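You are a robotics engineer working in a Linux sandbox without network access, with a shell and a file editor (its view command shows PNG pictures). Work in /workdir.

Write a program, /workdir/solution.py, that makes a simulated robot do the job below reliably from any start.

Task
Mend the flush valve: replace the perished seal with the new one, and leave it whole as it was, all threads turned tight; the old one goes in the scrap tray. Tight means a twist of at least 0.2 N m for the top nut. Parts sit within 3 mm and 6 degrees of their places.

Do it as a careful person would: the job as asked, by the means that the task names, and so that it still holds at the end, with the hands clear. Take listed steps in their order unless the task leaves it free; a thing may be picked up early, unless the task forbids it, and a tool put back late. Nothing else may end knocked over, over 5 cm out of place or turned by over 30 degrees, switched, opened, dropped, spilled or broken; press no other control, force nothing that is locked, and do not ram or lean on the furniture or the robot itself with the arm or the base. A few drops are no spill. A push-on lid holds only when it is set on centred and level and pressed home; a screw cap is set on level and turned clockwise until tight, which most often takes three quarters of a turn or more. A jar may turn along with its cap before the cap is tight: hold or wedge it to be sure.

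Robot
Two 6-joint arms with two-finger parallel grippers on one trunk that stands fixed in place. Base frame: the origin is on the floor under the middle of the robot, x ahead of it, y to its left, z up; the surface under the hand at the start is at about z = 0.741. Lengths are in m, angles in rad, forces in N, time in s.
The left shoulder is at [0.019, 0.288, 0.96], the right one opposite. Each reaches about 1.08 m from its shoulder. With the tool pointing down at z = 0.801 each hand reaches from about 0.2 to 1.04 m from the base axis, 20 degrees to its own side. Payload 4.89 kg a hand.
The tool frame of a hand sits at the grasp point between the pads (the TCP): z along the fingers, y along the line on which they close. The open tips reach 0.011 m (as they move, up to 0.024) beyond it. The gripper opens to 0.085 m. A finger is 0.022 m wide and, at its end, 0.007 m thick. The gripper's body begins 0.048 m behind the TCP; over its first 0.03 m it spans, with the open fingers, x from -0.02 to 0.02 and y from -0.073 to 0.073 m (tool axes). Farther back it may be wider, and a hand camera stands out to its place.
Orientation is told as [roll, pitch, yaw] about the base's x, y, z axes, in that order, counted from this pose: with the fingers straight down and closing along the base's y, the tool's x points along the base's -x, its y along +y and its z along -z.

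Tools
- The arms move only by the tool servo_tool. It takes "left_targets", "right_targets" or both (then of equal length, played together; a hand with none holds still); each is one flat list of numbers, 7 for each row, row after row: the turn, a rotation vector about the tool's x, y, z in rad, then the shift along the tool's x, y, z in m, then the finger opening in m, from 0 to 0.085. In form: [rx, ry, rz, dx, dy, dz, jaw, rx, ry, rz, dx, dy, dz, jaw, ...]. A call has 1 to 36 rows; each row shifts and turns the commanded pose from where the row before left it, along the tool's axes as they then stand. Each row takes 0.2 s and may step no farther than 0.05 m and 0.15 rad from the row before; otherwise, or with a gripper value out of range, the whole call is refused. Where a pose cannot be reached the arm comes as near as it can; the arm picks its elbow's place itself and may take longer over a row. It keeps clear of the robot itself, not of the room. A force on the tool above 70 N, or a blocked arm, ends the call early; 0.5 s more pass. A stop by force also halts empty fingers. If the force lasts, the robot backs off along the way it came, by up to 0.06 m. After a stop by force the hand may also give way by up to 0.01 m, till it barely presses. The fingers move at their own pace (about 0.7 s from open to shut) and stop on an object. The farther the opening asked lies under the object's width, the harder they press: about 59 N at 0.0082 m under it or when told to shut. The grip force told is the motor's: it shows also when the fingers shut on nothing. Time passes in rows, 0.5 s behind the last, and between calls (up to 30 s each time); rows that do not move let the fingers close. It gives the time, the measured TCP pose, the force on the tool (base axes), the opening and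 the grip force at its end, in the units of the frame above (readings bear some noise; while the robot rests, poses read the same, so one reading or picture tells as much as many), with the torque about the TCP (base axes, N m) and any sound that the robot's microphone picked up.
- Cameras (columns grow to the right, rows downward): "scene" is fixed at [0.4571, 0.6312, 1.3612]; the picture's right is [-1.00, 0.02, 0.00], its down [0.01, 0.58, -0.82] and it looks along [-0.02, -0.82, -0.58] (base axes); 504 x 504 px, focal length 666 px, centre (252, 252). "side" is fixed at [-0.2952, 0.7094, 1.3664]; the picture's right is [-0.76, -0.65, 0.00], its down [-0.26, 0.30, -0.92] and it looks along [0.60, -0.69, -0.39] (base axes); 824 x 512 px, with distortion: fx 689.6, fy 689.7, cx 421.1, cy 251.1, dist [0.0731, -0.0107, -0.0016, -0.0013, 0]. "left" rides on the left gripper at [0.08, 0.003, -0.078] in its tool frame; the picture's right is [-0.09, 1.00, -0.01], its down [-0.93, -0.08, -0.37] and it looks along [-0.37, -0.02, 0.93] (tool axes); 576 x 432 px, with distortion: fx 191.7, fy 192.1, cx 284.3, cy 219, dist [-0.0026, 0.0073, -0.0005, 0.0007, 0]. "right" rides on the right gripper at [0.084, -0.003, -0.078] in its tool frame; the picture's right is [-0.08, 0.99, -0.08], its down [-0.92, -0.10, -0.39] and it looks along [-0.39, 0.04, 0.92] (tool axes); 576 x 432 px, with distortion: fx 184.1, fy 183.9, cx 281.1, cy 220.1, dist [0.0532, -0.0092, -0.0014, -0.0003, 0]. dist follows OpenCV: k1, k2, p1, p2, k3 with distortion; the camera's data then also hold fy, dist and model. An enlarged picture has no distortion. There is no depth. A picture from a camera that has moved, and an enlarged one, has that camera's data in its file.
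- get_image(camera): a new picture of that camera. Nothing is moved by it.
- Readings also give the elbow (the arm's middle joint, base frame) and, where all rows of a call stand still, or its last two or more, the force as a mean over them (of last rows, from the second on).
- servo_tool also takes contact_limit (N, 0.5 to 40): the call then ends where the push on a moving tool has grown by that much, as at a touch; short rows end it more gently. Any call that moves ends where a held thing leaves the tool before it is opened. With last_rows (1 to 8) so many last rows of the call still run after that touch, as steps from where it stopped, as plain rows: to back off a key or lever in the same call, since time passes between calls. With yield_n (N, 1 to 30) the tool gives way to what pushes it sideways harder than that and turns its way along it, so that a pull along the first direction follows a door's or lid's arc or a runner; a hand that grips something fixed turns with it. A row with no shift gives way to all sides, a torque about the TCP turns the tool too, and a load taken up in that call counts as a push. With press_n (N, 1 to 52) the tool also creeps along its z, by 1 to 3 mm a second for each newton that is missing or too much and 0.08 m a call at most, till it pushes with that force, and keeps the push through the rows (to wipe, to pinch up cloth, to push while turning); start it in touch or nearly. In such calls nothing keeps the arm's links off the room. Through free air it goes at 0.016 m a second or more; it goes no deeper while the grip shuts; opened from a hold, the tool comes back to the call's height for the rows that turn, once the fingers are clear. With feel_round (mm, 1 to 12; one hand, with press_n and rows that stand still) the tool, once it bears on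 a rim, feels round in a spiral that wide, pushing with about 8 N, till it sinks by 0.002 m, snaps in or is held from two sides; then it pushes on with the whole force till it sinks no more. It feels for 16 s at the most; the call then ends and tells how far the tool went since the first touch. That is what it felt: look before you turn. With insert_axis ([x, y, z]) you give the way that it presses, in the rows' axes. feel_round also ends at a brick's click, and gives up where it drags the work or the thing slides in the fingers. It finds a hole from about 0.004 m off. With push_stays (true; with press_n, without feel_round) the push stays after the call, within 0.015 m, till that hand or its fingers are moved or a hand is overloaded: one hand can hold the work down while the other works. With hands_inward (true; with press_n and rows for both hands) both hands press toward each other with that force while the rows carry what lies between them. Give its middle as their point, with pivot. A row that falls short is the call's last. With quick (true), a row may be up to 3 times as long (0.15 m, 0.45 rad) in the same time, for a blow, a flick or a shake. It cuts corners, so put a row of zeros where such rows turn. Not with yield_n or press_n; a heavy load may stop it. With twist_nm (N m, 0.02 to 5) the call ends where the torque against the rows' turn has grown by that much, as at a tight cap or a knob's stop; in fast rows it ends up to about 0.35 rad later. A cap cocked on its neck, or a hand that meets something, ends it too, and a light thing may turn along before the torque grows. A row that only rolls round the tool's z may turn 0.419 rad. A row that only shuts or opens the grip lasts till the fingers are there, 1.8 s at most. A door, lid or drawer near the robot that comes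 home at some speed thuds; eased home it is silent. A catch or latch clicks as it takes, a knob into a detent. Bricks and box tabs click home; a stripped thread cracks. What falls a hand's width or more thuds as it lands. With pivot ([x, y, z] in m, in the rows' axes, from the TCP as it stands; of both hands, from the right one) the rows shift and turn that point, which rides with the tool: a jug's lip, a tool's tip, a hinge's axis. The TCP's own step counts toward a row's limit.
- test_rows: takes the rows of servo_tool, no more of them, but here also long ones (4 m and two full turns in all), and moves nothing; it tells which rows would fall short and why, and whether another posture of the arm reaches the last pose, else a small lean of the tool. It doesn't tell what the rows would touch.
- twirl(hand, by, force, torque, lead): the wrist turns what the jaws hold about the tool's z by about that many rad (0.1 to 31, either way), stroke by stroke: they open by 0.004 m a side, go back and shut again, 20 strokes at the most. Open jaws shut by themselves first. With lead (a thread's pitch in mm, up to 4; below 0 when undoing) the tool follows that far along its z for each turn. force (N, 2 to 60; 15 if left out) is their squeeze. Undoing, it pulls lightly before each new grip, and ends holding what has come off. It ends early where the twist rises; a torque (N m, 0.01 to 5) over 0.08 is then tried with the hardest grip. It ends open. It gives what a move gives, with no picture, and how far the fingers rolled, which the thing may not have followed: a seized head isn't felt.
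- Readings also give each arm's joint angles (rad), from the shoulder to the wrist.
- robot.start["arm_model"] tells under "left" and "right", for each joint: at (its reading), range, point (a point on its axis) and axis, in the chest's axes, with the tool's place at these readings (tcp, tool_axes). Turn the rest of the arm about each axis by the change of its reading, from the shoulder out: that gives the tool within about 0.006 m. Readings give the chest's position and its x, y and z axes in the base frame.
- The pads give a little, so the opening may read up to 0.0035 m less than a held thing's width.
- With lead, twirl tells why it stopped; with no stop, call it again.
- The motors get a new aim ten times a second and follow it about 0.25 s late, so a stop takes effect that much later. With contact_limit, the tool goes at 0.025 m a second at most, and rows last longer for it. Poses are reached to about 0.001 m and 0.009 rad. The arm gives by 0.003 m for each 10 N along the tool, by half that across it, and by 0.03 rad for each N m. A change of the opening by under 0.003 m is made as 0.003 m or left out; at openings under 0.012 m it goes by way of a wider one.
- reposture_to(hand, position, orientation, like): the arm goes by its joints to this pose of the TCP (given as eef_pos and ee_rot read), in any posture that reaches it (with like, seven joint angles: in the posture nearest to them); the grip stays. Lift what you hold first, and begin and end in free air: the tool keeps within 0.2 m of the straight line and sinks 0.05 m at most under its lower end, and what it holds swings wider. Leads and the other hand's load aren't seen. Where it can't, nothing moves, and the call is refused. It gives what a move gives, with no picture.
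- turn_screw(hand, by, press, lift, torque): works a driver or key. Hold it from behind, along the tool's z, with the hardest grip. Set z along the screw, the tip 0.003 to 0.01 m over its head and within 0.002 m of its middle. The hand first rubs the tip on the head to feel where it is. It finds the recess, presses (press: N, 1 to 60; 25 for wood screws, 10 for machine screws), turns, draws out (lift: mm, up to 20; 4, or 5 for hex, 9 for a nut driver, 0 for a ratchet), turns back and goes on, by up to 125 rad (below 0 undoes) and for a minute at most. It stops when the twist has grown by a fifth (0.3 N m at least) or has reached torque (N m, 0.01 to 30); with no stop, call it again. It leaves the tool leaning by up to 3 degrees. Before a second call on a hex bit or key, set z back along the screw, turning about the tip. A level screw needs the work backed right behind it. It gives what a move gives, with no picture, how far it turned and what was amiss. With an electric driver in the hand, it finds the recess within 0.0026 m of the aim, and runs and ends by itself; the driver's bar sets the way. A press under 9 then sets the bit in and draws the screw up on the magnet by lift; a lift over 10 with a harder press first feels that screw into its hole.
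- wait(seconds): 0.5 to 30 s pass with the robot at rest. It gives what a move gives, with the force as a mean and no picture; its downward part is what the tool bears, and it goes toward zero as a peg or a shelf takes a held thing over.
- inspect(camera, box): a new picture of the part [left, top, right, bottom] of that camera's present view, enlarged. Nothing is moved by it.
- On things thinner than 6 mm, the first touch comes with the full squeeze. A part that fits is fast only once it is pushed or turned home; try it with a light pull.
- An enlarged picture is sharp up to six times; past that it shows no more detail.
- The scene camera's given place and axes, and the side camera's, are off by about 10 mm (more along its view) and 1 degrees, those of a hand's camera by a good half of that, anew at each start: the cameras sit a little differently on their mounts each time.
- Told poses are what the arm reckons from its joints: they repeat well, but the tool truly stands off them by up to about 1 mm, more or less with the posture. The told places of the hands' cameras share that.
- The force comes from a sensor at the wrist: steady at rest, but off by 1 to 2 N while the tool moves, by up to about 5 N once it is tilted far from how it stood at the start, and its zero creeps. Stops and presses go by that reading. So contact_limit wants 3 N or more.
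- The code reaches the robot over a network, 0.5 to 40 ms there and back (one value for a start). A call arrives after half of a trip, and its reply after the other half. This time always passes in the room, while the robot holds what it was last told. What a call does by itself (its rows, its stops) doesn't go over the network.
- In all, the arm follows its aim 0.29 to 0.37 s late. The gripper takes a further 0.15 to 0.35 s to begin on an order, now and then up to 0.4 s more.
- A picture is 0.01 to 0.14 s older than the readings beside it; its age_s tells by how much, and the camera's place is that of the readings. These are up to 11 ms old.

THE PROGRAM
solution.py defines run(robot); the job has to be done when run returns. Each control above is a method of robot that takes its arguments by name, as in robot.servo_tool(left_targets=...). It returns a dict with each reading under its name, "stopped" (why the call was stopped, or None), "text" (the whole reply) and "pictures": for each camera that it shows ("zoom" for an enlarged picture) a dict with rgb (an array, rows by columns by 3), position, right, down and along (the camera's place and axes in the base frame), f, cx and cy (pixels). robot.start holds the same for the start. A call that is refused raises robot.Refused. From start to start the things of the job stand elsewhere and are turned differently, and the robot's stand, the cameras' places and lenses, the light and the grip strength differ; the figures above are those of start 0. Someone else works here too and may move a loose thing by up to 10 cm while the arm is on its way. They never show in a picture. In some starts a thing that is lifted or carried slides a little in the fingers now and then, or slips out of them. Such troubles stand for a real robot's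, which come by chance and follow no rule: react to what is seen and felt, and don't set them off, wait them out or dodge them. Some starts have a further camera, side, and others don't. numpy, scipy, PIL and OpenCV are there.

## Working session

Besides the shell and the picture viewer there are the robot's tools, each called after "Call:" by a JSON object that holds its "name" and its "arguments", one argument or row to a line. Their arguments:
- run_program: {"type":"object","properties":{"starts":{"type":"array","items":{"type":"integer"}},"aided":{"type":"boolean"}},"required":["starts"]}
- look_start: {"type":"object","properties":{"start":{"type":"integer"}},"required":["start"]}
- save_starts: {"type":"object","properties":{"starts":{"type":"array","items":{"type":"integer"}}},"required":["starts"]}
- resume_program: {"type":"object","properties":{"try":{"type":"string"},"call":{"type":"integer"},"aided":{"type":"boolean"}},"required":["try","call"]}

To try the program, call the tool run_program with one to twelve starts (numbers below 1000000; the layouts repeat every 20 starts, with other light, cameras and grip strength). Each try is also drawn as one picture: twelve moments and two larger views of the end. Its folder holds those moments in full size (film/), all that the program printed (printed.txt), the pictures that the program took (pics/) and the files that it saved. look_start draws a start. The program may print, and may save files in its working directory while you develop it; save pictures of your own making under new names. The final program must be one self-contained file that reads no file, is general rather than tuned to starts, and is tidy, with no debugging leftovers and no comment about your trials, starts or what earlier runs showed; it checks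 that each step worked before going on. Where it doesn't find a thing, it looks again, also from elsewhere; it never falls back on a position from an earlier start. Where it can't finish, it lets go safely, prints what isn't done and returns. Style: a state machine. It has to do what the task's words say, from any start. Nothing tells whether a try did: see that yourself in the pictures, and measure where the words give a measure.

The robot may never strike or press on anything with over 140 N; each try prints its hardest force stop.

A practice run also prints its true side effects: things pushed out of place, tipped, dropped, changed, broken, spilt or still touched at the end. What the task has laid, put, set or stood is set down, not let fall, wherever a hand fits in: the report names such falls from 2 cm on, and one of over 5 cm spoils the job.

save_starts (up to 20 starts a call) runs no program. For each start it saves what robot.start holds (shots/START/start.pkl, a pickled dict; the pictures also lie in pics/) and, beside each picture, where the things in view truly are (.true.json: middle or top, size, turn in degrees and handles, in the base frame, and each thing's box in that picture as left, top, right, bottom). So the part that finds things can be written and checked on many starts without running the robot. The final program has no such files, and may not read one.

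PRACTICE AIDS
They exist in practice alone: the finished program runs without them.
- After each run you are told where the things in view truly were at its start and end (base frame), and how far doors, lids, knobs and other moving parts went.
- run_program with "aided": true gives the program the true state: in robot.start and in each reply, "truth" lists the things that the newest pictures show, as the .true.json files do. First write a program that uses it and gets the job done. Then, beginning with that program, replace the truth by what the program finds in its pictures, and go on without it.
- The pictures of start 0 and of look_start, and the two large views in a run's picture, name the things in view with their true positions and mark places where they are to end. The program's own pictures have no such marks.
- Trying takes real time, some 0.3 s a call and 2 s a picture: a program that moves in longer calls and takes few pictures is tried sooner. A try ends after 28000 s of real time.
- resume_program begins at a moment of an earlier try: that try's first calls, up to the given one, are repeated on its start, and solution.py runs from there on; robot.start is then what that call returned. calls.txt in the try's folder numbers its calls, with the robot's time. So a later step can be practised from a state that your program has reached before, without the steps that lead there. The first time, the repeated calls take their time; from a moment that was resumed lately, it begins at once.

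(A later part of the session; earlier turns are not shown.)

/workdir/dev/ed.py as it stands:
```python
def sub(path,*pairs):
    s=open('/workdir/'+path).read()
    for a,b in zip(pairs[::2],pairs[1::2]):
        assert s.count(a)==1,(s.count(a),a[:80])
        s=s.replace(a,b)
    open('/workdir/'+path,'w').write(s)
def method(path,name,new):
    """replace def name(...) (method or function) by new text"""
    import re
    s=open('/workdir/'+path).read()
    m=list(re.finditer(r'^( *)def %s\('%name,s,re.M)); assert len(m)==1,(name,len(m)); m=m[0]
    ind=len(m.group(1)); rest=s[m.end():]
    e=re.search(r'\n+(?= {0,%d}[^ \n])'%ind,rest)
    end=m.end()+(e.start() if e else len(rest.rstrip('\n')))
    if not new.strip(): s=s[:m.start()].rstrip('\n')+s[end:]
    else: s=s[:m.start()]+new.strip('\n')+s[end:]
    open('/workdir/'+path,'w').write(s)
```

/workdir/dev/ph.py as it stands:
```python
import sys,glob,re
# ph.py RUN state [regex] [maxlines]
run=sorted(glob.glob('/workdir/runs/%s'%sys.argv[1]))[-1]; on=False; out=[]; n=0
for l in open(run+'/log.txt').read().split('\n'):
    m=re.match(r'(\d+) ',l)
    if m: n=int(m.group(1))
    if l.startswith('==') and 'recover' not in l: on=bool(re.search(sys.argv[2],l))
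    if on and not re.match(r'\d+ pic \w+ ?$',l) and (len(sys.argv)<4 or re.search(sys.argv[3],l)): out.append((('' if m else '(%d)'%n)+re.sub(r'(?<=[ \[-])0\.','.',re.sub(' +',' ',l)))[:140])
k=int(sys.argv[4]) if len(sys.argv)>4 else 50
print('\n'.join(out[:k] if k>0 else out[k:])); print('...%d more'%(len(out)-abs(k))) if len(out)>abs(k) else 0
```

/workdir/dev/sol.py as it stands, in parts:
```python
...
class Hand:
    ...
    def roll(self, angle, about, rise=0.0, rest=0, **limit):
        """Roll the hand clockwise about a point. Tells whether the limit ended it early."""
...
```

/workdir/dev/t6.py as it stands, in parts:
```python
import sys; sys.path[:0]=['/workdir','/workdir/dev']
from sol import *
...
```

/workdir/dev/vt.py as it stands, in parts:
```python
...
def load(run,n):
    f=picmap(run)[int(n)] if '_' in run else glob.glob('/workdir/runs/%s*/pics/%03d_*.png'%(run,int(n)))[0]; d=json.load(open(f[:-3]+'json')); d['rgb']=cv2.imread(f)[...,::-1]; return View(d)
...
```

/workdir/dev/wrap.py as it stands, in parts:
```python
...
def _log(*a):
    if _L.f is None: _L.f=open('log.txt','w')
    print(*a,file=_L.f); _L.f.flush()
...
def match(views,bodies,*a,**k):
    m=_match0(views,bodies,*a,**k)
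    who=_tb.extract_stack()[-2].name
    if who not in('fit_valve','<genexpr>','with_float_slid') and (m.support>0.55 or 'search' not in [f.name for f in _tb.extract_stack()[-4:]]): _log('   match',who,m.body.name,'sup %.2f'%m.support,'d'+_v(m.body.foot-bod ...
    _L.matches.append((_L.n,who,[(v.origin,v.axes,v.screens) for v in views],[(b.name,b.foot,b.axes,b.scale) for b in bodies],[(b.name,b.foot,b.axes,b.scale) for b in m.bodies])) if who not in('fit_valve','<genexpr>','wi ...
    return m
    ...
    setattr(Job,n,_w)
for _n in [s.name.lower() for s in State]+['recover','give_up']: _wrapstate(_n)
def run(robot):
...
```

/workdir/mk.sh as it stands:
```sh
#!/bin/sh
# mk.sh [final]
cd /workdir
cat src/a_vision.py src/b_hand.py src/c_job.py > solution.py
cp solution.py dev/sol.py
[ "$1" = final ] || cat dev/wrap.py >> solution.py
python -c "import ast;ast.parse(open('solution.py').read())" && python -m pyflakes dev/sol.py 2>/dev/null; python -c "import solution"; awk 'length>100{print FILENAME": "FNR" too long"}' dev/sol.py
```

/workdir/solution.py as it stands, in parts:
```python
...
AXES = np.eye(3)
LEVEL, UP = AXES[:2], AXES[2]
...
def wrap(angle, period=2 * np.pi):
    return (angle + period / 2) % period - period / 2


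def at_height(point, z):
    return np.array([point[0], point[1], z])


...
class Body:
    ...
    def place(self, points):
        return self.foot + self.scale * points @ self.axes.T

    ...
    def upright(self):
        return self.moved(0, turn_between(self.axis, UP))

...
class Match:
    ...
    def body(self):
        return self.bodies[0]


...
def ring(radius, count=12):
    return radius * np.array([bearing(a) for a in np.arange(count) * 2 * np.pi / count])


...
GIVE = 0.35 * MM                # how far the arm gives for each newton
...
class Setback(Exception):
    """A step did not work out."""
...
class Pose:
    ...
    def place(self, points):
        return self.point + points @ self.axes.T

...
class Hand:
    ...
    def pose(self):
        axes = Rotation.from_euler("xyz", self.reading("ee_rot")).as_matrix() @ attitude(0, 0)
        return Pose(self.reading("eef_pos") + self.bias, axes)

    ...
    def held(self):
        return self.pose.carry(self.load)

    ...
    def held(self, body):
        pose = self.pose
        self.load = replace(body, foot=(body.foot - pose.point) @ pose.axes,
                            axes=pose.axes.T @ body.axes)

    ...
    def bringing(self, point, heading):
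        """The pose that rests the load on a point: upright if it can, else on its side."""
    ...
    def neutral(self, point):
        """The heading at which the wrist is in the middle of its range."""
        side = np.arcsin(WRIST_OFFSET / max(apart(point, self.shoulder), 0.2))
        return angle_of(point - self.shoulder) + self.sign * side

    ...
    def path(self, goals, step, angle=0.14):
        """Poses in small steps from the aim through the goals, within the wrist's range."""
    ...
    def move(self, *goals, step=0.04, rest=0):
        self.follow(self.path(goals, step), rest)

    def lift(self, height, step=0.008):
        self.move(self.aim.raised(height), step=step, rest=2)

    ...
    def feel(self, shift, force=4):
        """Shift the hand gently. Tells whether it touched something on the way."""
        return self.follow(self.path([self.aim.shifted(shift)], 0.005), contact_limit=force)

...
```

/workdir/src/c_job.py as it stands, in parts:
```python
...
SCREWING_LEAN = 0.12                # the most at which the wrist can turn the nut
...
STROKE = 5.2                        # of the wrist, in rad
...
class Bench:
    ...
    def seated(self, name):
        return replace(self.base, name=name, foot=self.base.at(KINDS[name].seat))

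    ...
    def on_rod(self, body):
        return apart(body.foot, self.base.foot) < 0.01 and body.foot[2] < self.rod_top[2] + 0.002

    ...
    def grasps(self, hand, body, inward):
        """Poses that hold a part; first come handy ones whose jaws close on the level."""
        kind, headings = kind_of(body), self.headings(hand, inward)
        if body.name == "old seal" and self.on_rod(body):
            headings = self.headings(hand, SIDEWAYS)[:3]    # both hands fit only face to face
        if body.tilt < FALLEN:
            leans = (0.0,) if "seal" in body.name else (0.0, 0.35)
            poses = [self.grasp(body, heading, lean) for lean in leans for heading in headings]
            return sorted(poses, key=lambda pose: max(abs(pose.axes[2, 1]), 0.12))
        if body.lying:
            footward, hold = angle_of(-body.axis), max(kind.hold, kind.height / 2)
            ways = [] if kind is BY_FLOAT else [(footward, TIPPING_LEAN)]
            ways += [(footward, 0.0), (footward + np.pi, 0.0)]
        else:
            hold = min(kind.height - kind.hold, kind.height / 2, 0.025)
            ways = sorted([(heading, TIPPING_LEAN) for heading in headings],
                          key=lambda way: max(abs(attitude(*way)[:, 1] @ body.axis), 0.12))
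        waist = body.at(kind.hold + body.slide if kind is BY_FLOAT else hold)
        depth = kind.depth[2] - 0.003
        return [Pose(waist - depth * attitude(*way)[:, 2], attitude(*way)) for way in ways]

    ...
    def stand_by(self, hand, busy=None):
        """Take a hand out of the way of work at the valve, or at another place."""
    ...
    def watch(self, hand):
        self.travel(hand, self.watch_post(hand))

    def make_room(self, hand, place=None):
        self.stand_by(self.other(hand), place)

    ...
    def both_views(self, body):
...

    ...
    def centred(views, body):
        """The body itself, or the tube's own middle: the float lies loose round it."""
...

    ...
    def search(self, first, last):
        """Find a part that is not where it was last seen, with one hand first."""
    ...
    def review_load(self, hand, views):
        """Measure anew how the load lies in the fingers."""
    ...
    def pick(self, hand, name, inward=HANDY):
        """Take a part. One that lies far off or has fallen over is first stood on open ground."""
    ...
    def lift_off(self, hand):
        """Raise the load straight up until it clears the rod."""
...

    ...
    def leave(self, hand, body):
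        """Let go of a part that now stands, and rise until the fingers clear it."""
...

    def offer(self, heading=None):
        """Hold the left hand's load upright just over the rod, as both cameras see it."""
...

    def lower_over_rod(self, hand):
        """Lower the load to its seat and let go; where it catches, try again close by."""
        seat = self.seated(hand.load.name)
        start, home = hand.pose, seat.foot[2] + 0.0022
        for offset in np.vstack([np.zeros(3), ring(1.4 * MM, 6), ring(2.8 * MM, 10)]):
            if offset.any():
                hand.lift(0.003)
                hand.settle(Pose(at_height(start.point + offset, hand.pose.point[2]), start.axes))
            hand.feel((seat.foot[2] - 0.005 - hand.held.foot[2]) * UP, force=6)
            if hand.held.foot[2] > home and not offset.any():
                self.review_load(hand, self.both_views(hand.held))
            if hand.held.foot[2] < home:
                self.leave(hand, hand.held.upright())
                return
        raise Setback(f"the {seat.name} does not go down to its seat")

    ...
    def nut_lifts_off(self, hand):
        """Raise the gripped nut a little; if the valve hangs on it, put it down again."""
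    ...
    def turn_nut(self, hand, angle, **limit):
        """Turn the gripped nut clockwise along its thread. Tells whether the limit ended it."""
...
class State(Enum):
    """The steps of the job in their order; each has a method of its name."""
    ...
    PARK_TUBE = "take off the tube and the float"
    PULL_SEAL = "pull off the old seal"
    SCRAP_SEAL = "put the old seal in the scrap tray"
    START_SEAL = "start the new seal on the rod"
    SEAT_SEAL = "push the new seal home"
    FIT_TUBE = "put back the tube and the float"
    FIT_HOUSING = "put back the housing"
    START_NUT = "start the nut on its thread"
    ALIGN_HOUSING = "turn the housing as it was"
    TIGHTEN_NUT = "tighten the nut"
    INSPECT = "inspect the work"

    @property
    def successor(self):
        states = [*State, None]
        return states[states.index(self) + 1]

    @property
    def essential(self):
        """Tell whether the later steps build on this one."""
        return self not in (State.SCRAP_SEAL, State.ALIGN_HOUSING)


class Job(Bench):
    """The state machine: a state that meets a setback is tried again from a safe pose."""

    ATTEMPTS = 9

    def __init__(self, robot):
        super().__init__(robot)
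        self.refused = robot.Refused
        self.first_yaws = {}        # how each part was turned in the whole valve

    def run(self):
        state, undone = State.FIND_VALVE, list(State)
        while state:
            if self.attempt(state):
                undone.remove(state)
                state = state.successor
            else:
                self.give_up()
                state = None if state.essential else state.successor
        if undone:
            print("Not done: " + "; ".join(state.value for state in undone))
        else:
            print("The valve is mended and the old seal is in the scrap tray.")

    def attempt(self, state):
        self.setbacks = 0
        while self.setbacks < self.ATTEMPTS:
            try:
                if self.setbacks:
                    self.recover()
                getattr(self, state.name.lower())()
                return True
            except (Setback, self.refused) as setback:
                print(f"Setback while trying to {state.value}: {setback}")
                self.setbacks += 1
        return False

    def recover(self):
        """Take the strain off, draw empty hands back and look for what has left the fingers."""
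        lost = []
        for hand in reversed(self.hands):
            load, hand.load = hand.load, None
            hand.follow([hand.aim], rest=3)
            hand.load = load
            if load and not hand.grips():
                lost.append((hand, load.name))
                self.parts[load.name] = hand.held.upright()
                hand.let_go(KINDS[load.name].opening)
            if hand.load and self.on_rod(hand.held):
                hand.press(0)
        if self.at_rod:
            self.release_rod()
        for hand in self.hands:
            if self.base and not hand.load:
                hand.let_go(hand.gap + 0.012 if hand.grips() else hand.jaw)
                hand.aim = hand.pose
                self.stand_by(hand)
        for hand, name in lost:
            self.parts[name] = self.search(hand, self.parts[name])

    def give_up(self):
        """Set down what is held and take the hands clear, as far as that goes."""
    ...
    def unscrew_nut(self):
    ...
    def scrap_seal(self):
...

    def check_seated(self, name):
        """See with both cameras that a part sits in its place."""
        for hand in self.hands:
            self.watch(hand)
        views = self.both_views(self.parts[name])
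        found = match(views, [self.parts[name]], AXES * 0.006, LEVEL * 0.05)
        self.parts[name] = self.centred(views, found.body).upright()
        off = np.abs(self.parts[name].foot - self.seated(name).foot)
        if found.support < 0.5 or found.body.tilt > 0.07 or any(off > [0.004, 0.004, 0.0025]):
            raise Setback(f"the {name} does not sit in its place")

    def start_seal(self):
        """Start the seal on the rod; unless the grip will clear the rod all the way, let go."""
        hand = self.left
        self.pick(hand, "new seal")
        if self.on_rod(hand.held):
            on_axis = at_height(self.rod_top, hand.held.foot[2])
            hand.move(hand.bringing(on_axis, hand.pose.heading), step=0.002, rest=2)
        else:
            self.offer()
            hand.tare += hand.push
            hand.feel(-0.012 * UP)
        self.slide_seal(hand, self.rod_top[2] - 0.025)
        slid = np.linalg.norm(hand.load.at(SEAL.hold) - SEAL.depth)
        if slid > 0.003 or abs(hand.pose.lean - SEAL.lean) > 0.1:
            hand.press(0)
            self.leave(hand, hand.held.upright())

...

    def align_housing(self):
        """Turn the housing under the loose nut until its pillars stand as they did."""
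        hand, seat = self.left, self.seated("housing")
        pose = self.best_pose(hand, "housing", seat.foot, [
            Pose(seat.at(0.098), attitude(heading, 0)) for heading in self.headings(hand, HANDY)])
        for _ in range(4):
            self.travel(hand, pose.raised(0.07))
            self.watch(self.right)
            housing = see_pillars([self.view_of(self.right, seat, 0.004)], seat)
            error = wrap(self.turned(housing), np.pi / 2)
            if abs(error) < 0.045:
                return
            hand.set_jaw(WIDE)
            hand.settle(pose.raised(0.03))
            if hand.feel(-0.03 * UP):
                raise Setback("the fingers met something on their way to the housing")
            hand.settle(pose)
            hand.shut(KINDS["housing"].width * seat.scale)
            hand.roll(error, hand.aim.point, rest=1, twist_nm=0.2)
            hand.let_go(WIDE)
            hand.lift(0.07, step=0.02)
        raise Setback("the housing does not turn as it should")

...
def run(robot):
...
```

View /workdir/pics/b.png

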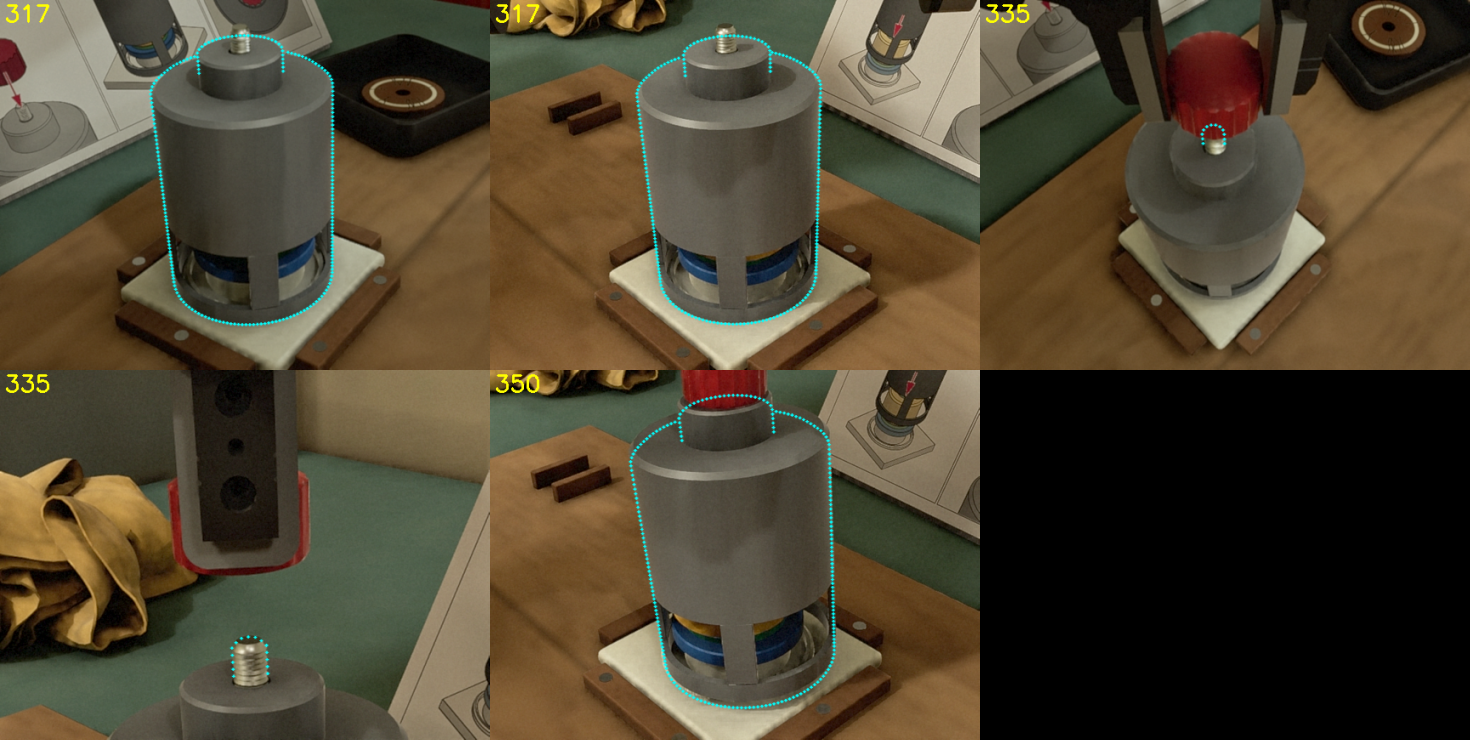

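View /workdir/pics/a.png

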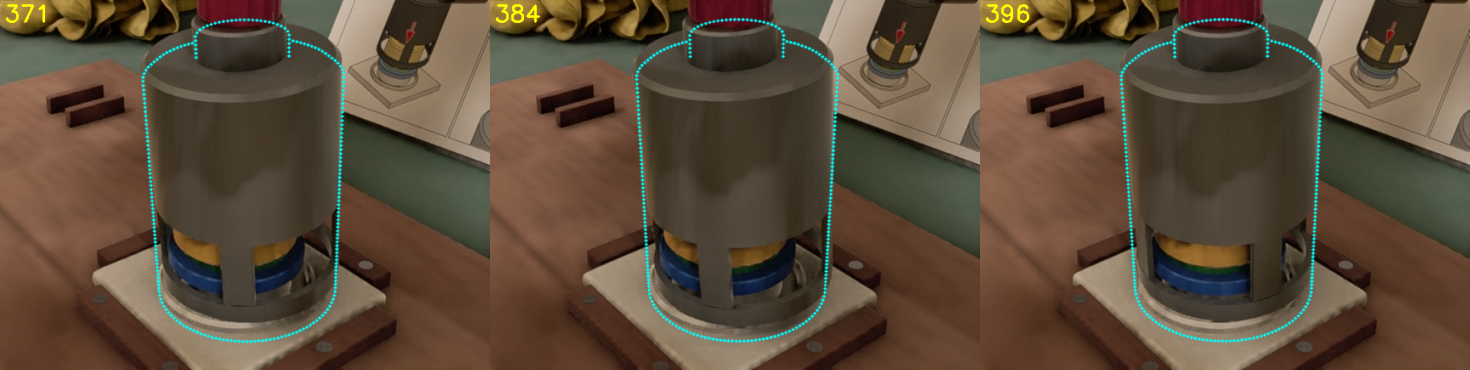

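```bash
cd /workdir; python - <<'EOF'
import glob,re
n=0
for f in sorted(glob.glob('runs/*/log.txt')):
    s=open(f).read()
    m=re.search(r'== align_housing.*?match see_pillars housing sup (\S+) d\[(.*?)\] tilt (\S+)',s,re.S)
    if m:
        n+=1
        k=re.findall(r'l turn_nut/roll.*',s[:m.start()])[-1]
        if float(m.group(1))<0.72 or float(m.group(3))>1.0 or 'TWIST' in k: print(f[5:-8],m.groups(),k[-60:])
print(n)
EOF
python dev/ph.py 029_start4407 'align' 'pillars housing|roll|SETB' 60; ls runs/029_start4716/film runs/029_start4407/film; sed -n 335,352p runs/029_start4716/calls.txt
```

```text
017_start33 ('0.61', '0.1 -0.1 0.0', '0.2')  F[-2.8 0.3 1.7] M0.03 g28.5  {top nut [709 -5 875] y109 t0}
017_start34 ('0.67', '0.2 -0.3 0.0', '0.2') p nut [559 -6 879] y-155 t0} {ve base [559 -6 816] y-102 t0}
017_start35 ('0.71', '-0.1 0.0 0.0', '0.1') -1.6 1.4 -2.1] M0.03 g28.8  {top nut [489 -11 888] y-142 t1}
021_start42 ('0.70', '-0.2 0.1 0.0', '0.1')  F[0.3 0.0 3.2] M0.04 g28.8   {top nut [530 15 883] y-13 t1}
021_start43 ('0.71', '0.3 -0.3 0.0', '0.1') {top nut [511 56 890] y71 t1} {ve base [511 57 822] y-94 t1}
021_start46 ('0.58', '-0.0 0.0 0.0', '0.1') p nut [569 -43 887] y52 t1} {ve base [569 -42 820] y-104 t1}
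021_start50 ('0.66', '-0.4 0.1 0.0', '0.2') -1.7 -0.6 1.5] M-0.02 g27.5   {top nut [751 -6 873] y117 t1}
022_start53 ('0.54', '0.8 -0.4 0.0', '0.4') F[-0.7 1.2 0.9] M0.04 g28.9   {top nut [709 -7 875] y-82 t0}
028_start1218 ('0.56', '-0.2 0.2 0.0', '0.1') roll t495 [502.5 132.2 898.7] F[2.8 -1.4 -0.9] M0.01 g27.2  
028_start1630 ('0.71', '-0.2 0.0 0.0', '0.0') ut/roll t476 [749.7 -6.1 890.7] F[0.1 0.8 3.3] M0.02 g28.1  
029_start4102 ('0.63', '0.2 -0.2 0.0', '0.2') /roll t431 [531.0 13.6 902.8] F[-0.2 1.5 -3.6] M0.04 g29.2  
029_start4204 ('0.63', '0.6 -0.4 0.0', '0.1') t/roll t474 [493.0 -8.1 894.3] F[0.2 -0.3 0.2] M0.02 g28.8  
029_start4407 ('0.39', '3.1 -3.3 0.0', '1.7') t/roll t516 [630.7 5.6 898.6] F[-1.4 3.1 -0.2] M0.02 g29.6  
029_start4716 ('0.63', '3.1 -3.0 0.0', '2.6') 464 [492.1 -12.2 894.1] F[-0.4 -0.9 0.4] M-0.01 g27.2 TWIST 
029_start5008 ('0.48', '2.6 -1.1 0.0', '1.6') 461 [428.4 -84.3 900.4] F[-0.3 -0.8 0.4] M-0.04 g27.2 TWIST 
52
(371) match see_pillars housing sup .39 d[3.1 -3.3 .0] tilt 1.7 
379 l align_housing/roll t539 [632.8 3.8 852.5] F[1.1 2.2 .4] M-.09 g73.6 TWIST 
(384) match see_pillars housing sup .37 d[3.1 -3.2 .0] tilt .8 
391 l align_housing/roll t555 [632.3 3.8 851.9] F[-.4 .9 3.4] M-.03 g73.3 
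(396) match see_pillars housing sup .32 d[2.0 -2.1 .0] tilt 1.1 
404 l align_housing/roll t573 [632.8 3.4 852.1] F[3.0 1.4 3.0] M0.13 g74.1 
(409) match see_pillars housing sup .41 d[3.5 -3.7 .0] tilt 1.6 
414 l align_housing/roll t587 [632.5 3.6 851.6] F[1.2 1.8 .0] M0.02 g73.3 
(416)!! SETBACK Setback('the housing does not turn as it should')
(428) match see_pillars housing sup .29 d[2.8 -2.9 .0] tilt 1.1 
436 l align_housing/roll t616 [632.4 3.6 851.4] F[2.0 .6 .4] M-.01 g73.6 
(441) match see_pillars housing sup .32 d[3.1 -3.2 .0] tilt 1.4 
446 l align_housing/roll t631 [632.6 4.1 851.8] F[-.2 1.8 .2] M0.02 g73.3 
(451) match see_pillars housing sup .37 d[3.5 -3.7 .0] tilt 1.9 
459 l align_housing/roll t649 [633.0 4.1 851.7] F[.8 .7 .2] M0.01 g72.8 
(464) match see_pillars housing sup .78 d[.1 -.1 .0] tilt .2 
469 l align_housing/roll t664 [632.6 4.1 851.8] F[.7 1.2 1.0] M0.01 g72.8 
(471)!! SETBACK Setback('the housing does not turn as it should')
(483) match see_pillars housing sup .78 d[-.2 .2 .0] tilt .0 
runs/029_start4407/film:
00_0s.png
01_40s.png
02_74s.png
03_98s.png
04_139s.png
05_194s.png
06_275s.png
07_379s.png
08_526s.png
09_617s.png
10_723s.png
11_826s.png

runs/029_start4716/film:
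00_0s.png
01_26s.png
02_63s.png
03_88s.png
04_128s.png
05_161s.png
06_223s.png
07_280s.png
08_387s.png
09_481s.png
10_624s.png
11_680s.png
335 450.3 s inspect
336 451.4 s servo_tool
337 451.4 s test_rows
338 453.3 s servo_tool
339 455.3 s servo_tool
340 456.8 s servo_tool
341 458.1 s servo_tool
342 464.4 s servo_tool
343 465.6 s servo_tool
344 466.5 s servo_tool
345 467.7 s servo_tool
346 469.4 s servo_tool
347 469.4 s test_rows
348 474.0 s servo_tool
349 476.3 s servo_tool
350 476.3 s inspect
351 476.4 s test_rows
352 478.2 s servo_tool
```

```bash
cd /workdir; python dev/ph.py 029_start5008 'start_nut|align' '^(?!.*test)' 100 | tail -n +14 | cut -c1-120; for f in runs/028*/log.txt runs/029*/log.txt; do echo -n "$(echo $f | cut -c15-18) "; grep -a -A2 "start_nut/feel" $f | tail -3 | sed 's/.*t[0-9]* \[/[/; s/ g[0-9.]* */ /' | tr '\n' ' ' | cut -c1-190; echo; done
```

```text
330 l lift_off/lift t440 [310.0 -197.9 921.0] F[-.9 -.1 -.1] M-.01 g27.6 
333 l offer/travel t443 [428.0 -84.4 920.4] F[-.3 -.6 .4] M-.01 g27.6 
334 r offer/travel t445 [369.3 -224.1 946.9] F[-.4 -.4 .2] M-.03 g62.0 
(336) match review_load nut sup .71 d[1.0 -.6 -1.7] tilt .6 
(336) match review_load nut sup .66 d[1.6 -.8 -2.3] tilt .1 
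(336) match track_base plate sup 1.00 d[-1.0 .5 .0] tilt .0 
(336) match track_base rod end sup .85 d[.2 -.0 .0] tilt .0 
337 l offer/settle t446 [424.7 -82.9 912.6] F[-1.1 -.3 .4] M0.02 g27.6 
(339) match review_load nut sup .65 d[.2 -.1 -.3] tilt .1 
(339) match review_load nut sup .66 d[.2 -.1 -.4] tilt .1 
(339) match track_base plate sup .98 d[-.3 -.1 .0] tilt .0 
(339) match track_base rod end sup .84 d[.4 .6 .0] tilt .0 
340 l offer/settle t448 [424.0 -82.2 912.8] F[-.8 -.7 1.0] M0.00 g27.6 
341 l offer/settle t449 [424.7 -82.8 913.9] F[-.9 .6 .6] M0.00 g27.6 
344 r make_room/stand_by t450 [472.7 -416.8 1027.0] F[-.3 .6 .0] M-.05 g62.0 
345 l start_nut/roll t452 [426.8 -85.6 913.6] F[.4 -.7 -.2] M-.01 g27.6 
346 l start_nut/feel t454 [426.6 -85.9 902.5] F[-.4 -.6 1.4] M-.01 g27.6 TOUCH 
347 l start_nut/lift t455 [426.6 -85.9 902.5] F[-.4 -.6 3.3] M-.01 g27.6 
348 l turn_nut/roll t461 [428.4 -84.3 900.4] F[-.3 -.8 .4] M-.04 g27.2 TWIST 
349 l nut_lifts_off/lift t462 [428.0 -84.4 902.5] F[-.3 .1 -1.9] M-.04 g27.2 
350 l start_nut/nut_lifts_off t463 [428.4 -84.1 900.4] F[-.8 .2 -.2] M-.02 g27.2 
351 l let_go/set_jaw t464 [428.4 -84.1 900.5] F[-.5 .2 .4] M0.01 g39.3 
352 l leave/lift t466 [428.0 -84.0 950.6] F[-.7 .0 .7] M-.02 g39.3 
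(352)== align_housing t466 real 906
354 l align_housing/travel t471 [426.4 -83.1 926.3] F[-.2 -.3 .7] M-.01 g39.3 
355 r watch/travel t473 [368.3 -223.0 947.2] F[.5 -.8 -.1] M0.09 g62.0 
(356) match see_pillars housing sup .48 d[2.6 -1.1 .0] tilt 1.6 
(356) pillars -46.6 None
1012 [850.1 27.1 889.4] F[0.2 0.7 -2.6] M0.04 TOUCH  [849.2 26.8 889.3] F[0.4 1.3 -1.1] M0.04  [850.2 27.0 888.4] F[-0.1 -0.3 -2.7] M0.01  

1218 [501.6 132.1 900.4] F[0.2 0.5 1.0] M0.00 TOUCH  [502.1 131.9 900.6] F[-1.2 1.1 3.5] M0.00  [502.5 132.2 898.7] F[2.8 -1.4 -0.9] M0.01  

1421 [825.8 -4.4 903.4] F[-0.8 0.8 0.8] M0.00 TOUCH  [825.6 -4.4 903.3] F[-0.7 0.8 2.1] M-0.02  [824.9 -4.5 902.1] F[-0.1 1.1 3.8] M0.01  

1630 [750.2 -6.6 891.3] F[-0.3 0.6 1.6] M0.01 TOUCH  [750.0 -6.6 891.3] F[-0.2 0.5 2.9] M0.03  [749.7 -6.1 890.7] F[0.1 0.8 3.3] M0.02  

1815 [487.2 -10.9 907.6] F[-0.1 0.4 2.4] M0.02 TOUCH  [487.3 -11.1 907.7] F[-1.4 2.6 4.1] M0.02  [487.0 -11.8 907.0] F[-0.2 1.6 1.9] M0.03  

2017 [478.6 -23.1 904.9] F[-0.6 -0.7 -0.6] M-0.01 TOUCH  [478.4 -23.1 904.6] F[-1.0 -0.4 1.4] M-0.01  [477.5 -22.4 902.5] F[-0.6 -0.2 -3.8] M-0.01  

2205 [468.1 -88.5 887.9] F[-0.8 0.4 1.2] M0.01 TOUCH  [468.1 -88.5 887.9] F[-0.4 0.4 3.1] M0.00  [468.9 -88.9 886.5] F[0.2 -1.4 -2.0] M0.02  

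2408 
2609 [522.2 -121.8 910.2] F[-0.2 0.3 1.0] M0.02 TOUCH  [522.2 -121.8 910.2] F[-0.8 0.8 2.2] M0.01  [522.6 -122.0 909.4] F[-0.9 0.7 2.7] M0.02  

2813 [708.9 -6.9 895.6] F[-0.6 0.7 0.3] M0.01 TOUCH  [709.0 -7.1 895.6] F[-2.2 1.3 3.3] M0.01  [709.1 -6.1 894.3] F[-1.1 0.0 0.0] M0.02  

3003 [512.2 59.9 910.8] F[-1.1 0.0 -0.1] M0.00 TOUCH  [512.0 60.0 910.6] F[-1.3 0.2 1.8] M-0.01  [511.1 58.7 908.9] F[-1.8 0.8 -2.3] M0.00  

3200 [442.9 -65.1 895.5] F[-0.6 0.9 1.4] M0.04 TOUCH  [443.2 -65.3 895.7] F[-0.5 0.8 3.0] M0.03  [444.0 -64.9 895.0] F[-0.1 0.7 1.0] M0.04  

2408 [425.5 -86.2 902.8] F[0.0 0.1 -0.1] M-0.01 TOUCH  [425.0 -86.6 902.8] F[1.0 0.2 1.8] M0.00  [426.1 -86.4 900.8] F[2.6 0.5 -2.1] M0.00  

4001 [825.6 -4.8 903.5] F[-0.5 -1.2 -1.7] M-0.04 TOUCH  [825.7 -4.6 903.5] F[-0.8 -2.2 -1.4] M-0.03  [825.4 -4.6 902.6] F[-0.6 -0.2 -2.9] M-0.01  

4102 [530.3 12.8 904.7] F[-0.3 0.7 -0.2] M0.00 TOUCH  [530.3 12.9 904.6] F[-0.4 0.6 1.8] M-0.01  [531.0 13.6 902.8] F[-0.2 1.5 -3.6] M0.04  

4204 [494.1 -7.2 895.2] F[0.5 -1.3 0.2] M0.00 TOUCH  [494.1 -7.4 895.2] F[0.6 -1.6 2.2] M0.00  [493.0 -8.1 894.3] F[0.2 -0.3 0.2] M0.02  

4306 [567.2 -42.4 904.7] F[-0.5 0.3 0.7] M0.01 TOUCH  [567.4 -42.8 904.9] F[-1.1 1.6 3.0] M0.01  [566.3 -43.4 903.9] F[-1.4 0.5 2.7] M0.02  

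4407 [633.1 6.5 900.3] F[0.7 1.2 0.7] M0.00 TOUCH  [633.0 6.5 900.3] F[0.7 1.3 2.2] M0.00  [630.7 5.6 898.6] F[-1.4 3.1 -0.2] M0.02  

4511 [483.1 -77.2 908.6] F[-0.9 0.5 0.7] M0.00 TOUCH  [483.6 -76.9 908.6] F[-2.3 0.1 2.7] M-0.02  [484.3 -76.6 907.9] F[-2.6 -1.9 2.2] M0.02  

4614 [559.7 -4.4 898.3] F[-0.7 -0.6 0.3] M0.00 TOUCH  [559.9 -4.4 898.3] F[-0.5 -0.5 2.2] M-0.01  [558.8 -5.7 897.4] F[-1.6 0.7 2.6] M0.01  

4716 [491.8 -12.8 894.7] F[-0.9 0.8 0.9] M0.00 TOUCH  [491.7 -12.8 894.7] F[-1.6 2.4 4.5] M0.00  [492.1 -12.2 894.1] F[-0.4 -0.9 0.4] M-0.01 TWIST  

4819 [482.2 -60.3 897.1] F[-0.7 0.6 -0.3] M-0.01 TOUCH  [482.4 -60.2 896.3] F[-1.0 0.3 -0.5] M0.00  [482.3 -60.1 896.2] F[-3.3 1.3 -2.8] M0.00  

4910 [751.5 -7.4 892.2] F[-1.6 -0.4 1.4] M0.00 TOUCH  [751.4 -7.3 892.2] F[-1.7 -0.3 2.4] M-0.01  [751.4 -6.9 891.3] F[-0.4 -1.0 0.4] M0.02  

5008 [426.6 -85.9 902.5] F[-0.4 -0.6 1.4] M-0.01 TOUCH  [426.6 -85.9 902.5] F[-0.4 -0.6 3.3] M-0.01  [428.4 -84.3 900.4] F[-0.3 -0.8 0.4] M-0.04 TWIST  
```

```bash
cd /workdir; cat > /tmp/e4.py <<'EOF'
import sys; sys.path.insert(0,'/workdir/dev')
from ed import *
sub('src/c_job.py','''            leans = (0.0,) if "seal" in body.name else (0.0, 0.35)
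''','''            capped = body.name == "housing" and self.on_rod(self.parts["nut"])
            leans = (0.0,) if "seal" in body.name else (0.55,) if capped else (0.0, 0.35)
''','''    def lower_over_rod(self, hand):
''','''    def straighten(self, hand):
        """Bring a load that is on the rod in line with it."""
        on_axis = at_height(self.rod_top, hand.held.foot[2])
        hand.move(hand.bringing(on_axis, hand.pose.heading), step=0.002, rest=2)

    def lower_over_rod(self, hand):
''','''            on_axis = at_height(self.rod_top, hand.held.foot[2])
            hand.move(hand.bringing(on_axis, hand.pose.heading), step=0.002, rest=2)
        else:''','''            self.straighten(hand)
        else:''','''    ALIGN_HOUSING = "turn''','''    SEAT_HOUSING = "see that the housing is still seated"
    ALIGN_HOUSING = "turn''','''    INSPECT = "inspect the work"

    @property
    def successor(self):
        states = [*State, None]
        return states[states.index(self) + 1]
''','''    INSPECT_VALVE = "see that the nut came tight on its seat"
    INSPECT_TRAY = "see that the old seal is still in the scrap tray"
    DONE = "done"

    @property
    def remainder(self):
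        """This state and those after it."""
        states = list(State)
        return states[states.index(self):]
''','''        return self not in (State.SCRAP_SEAL, State.ALIGN_HOUSING)
''','''        return self not in (State.SCRAP_SEAL, State.SEAT_HOUSING, State.ALIGN_HOUSING)
''','''    ATTEMPTS = 9
''','''    ATTEMPTS, RESTARTS = 9, 2
''','''in the whole valve

''','''in the whole valve
        self.restarts = 0           # of the nut on its thread

''','''    def align_housing(self):
''','''    def seat_housing(self):
        """As the nut takes the thread, it can jolt the housing up onto its locating ring."""
        hand = self.left
        if hand.load or not self.is_seated("housing"):
            self.pick(hand, "housing")
            self.watch(self.right)
            self.review_load(hand, self.both_views(hand.held))
            self.straighten(hand)
            self.lower_over_rod(hand)
            self.check_seated("housing")

    def align_housing(self):
''')
method('src/c_job.py','inspect','''
    def inspect_valve(self):
        """A nut that came tight short of its seat is taken off and started anew."""
        if not self.left.load and self.is_seated("nut"):
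            return State.INSPECT_TRAY
        if self.restarts == self.RESTARTS:
            raise Setback("the nut does not sit in its place")
        self.unscrew_nut()
        self.restarts += 1
        return State.START_NUT

    def inspect_tray(self):
        self.scrap_seal()
        self.stand_by(self.right)
''')
method('src/c_job.py','check_seated','''
    def is_seated(self, name):
        """See with both cameras whether a part sits in its place."""
        for hand in self.hands:
            self.watch(hand)
        views = self.both_views(self.parts[name])
        found = match(views, [self.parts[name]], AXES * 0.006, LEVEL * 0.05)
        if found.support < 0.5:
            raise Setback(f"the {name} does not show near its place")
        self.parts[name] = self.centred(views, found.body).upright()
        off = np.abs(self.parts[name].foot - self.seated(name).foot)
        return found.body.tilt < 0.07 and all(off < [0.004, 0.004, 0.0025])

    def check_seated(self, name):
        if not self.is_seated(name):
            raise Setback(f"the {name} does not sit in its place")
''')
s=open('src/c_job.py').read()
a=s.index('    def run(self):'); b=s.index('    def recover(self):')
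s=s[:a]+'''    def run(self):
        state, skipped = State.FIND_VALVE, []
        while state is not State.DONE:
            following = self.attempt(state)
            if not following:
                self.give_up()
                if state.essential:
                    break
                skipped.append(state)
            state = following or state.remainder[1]
        undone = skipped + state.remainder[:-1]
        if undone:
            print("Not done: " + "; ".join(step.value for step in undone))
        else:
            print("The valve is mended and the old seal is in the scrap tray.")

    def attempt(self, state):
        """The state that follows, by default the next in order; None if all tries fail."""
        self.setbacks = 0
        while self.setbacks < self.ATTEMPTS:
            try:
                if self.setbacks:
                    self.recover()
                return getattr(self, state.name.lower())() or state.remainder[1]
            except (Setback, self.refused) as setback:
                print(f"Setback while trying to {state.value}: {setback}")
                self.setbacks += 1
        return None

'''+s[b:]
open('src/c_job.py','w').write(s)
EOF
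python /tmp/e4.py; sed -i "s/for s in State\]+/for s in State if s.name!='DONE']+/" dev/wrap.py; ./mk.sh; cat dev/inject.py
cat > dev/nuttest.py <<'EOF'


# ======== dev only: repeated nut starts
def _start_b(self):
    hand = self.left
    _log('== start_nut_b')
    self.pick(hand, "nut")
    if not self.on_rod(hand.held) or self.nut_lifts_off(hand):
        self.lift_off(hand)
        self.offer()
        if abs(hand.upright_lean) > SCREWING_LEAN:
            raise Setback("the nut has turned in the fingers")
        self.make_room(hand)
        ahead = wrap(hand.aim.heading - hand.neutral(self.base.foot)) + STROKE / 2
        hand.roll(ahead, hand.aim.place(hand.load.foot))
        hand.tare += hand.push
        if not hand.feel(-0.016 * UP):
            raise Setback("the nut did not meet the rod")
        hand.lift(-0.0015)
        hand.roll(-STROKE, hand.aim.place(hand.load.foot), rest=2)
        for _ in range(2):
            hand.lift((hand.push - 4) * GIVE)
        self.turn_nut(hand, STROKE, twist_nm=0.15)
        if self.nut_lifts_off(hand):
            raise Setback("the nut did not take the thread")
    self.leave(hand, hand.held.upright())
_start_a=Job.start_nut
def _run(self):
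    for s in (State.FIND_VALVE,State.MEASURE_VALVE,State.SURVEY_BOARD,State.UNSCREW_NUT):
        if not self.attempt(s): return
    for k in range(6):
        Job.start_nut=(_start_a,_start_b)[k%2]
        for s in [State.PARK_NUT]*(k in(0,3))+[State.START_NUT,State.SEAT_HOUSING]+[State.UNSCREW_NUT]*(k<5):
            if not self.attempt(s): return
Job.run=_run
EOF
cat dev/nuttest.py >> solution.py; python -c "import solution"
```

```text
# ================= dev only: my own deliberate drops, to exercise the recovery code
_rng=None; _done=set(); _cnt={}
def _state():
    return next((f.name for f in _tb.extract_stack() if f.name.upper() in State.__members__),'')
def _release(h):
    load,jaw=h.load,h.jaw; h.let_go(h.gap+0.012); h.lift(0.05,step=0.02); h.set_jaw(jaw); h.load=load
    raise Setback('INJECTED')
_travel0=Bench.travel
def _travel(s,h,goal,**k):
    global _rng
    if _rng is None: _rng=np.random.default_rng(SEED+int(1e4*abs(h.first_pose.point).sum()))
    st=_state()
    if h.load and st in PLAN and st not in _done:
        mode=PLAN[st]
        if isinstance(mode,int):
            if 'pick' in [f.name for f in _tb.extract_stack()]: return _travel0(s,h,goal,**k)
            _cnt[st]=_cnt.get(st,0)+1; s.setbacks=0
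            if _cnt[st]>=mode: _done.add(st)
            mode='nat'
        else: _done.add(st)
        if mode=='nat':
            p=h.path(s.route(h,goal),0.01); h.move(*p[:max(2,int(len(p)*_rng.uniform(0.15,1)))][::-2][::-1]); _release(h)
        else:   # lay it over
            spot=s.bare_spot(h.load.name,(-0.11,0.15 if h.load.name=='tube' else _rng.uniform(-0.08,0.1)))
            for _ in range(20):
                axes=attitude(s.base.yaw+_rng.uniform(1.0,2.9),h.upright_lean-1.2)
                if mode=='head': axes=attitude(s.base.yaw+1.5,-1.2)
                pose=Pose(spot+0.012*UP-Pose(np.zeros(3),axes).carry(h.load).underside,axes)
                if h.reaches(*s.route(h,pose)) and s.clearance(pose,h.load.name,spot)>0.01: break
            _travel0(s,h,pose); _release(h)
    return _travel0(s,h,goal,**k)
Bench.travel=_travel
_slide0=Bench.slide_seal
def _slide(s,h,height,holder=None):
    st=_state()
    if PLAN.get(st+'*') and st+'*' not in _done and _rng.uniform()<0.6:
        _done.add(st+'*'); z=h.held.foot[2]; _slide0(s,h,z+(height-z)*_rng.uniform(0.1,0.6),holder)
        h.press(0); load,jaw=h.load,h.jaw; h.let_go(h.gap+0.012); h.lift(0.015); h.set_jaw(jaw); h.load=load; raise Setback('INJECTED')
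    return _slide0(s,h,height,holder)
Bench.slide_seal=_slide
_lift0=Bench.lift_off
def _lift(s,h):
    k=_state()+'^'
    if PLAN.get(k) and k not in _done:
        _done.add(k); h.lift((s.rod_top[2]+0.018-h.held.foot[2])*_rng.uniform(0.4,1),step=0.012); _release(h)
    return _lift0(s,h)
Bench.lift_off=_lift
_offer0=Bench.offer
def _offer(s,*a):
    k=_state()+'@'
    if PLAN.get(k) and k not in _done:
        _done.add(k); _offer0(s,*a); s.left.move(s.left.aim.shifted(np.r_[_rng.normal(0,0.003,2),0.01]),rest=2); _release(s.left)
    return _offer0(s,*a)
Bench.offer=_offer

_att0=Job.attempt
def _att(s,state):
    if 'stop' in PLAN and list(State).index(state)>list(State).index(State[PLAN['stop'].upper()]): return True
    return _att0(s,state)
Job.attempt=_att
```

```bash
cd /workdir; sed -i 's/\[self.parts\[name\]\], AXES \* 0.006, LEVEL \* 0.05/[self.parts[name]], AXES * [0.006, 0.006, 0.008], LEVEL * 0.05/' src/c_job.py; sed -i "s/.upper()\]): return True/.upper()]): return State.DONE/" dev/inject.py; ./mk.sh; cat dev/nuttest.py >> solution.py; python -c "import solution"
```

```text
(no output)
```

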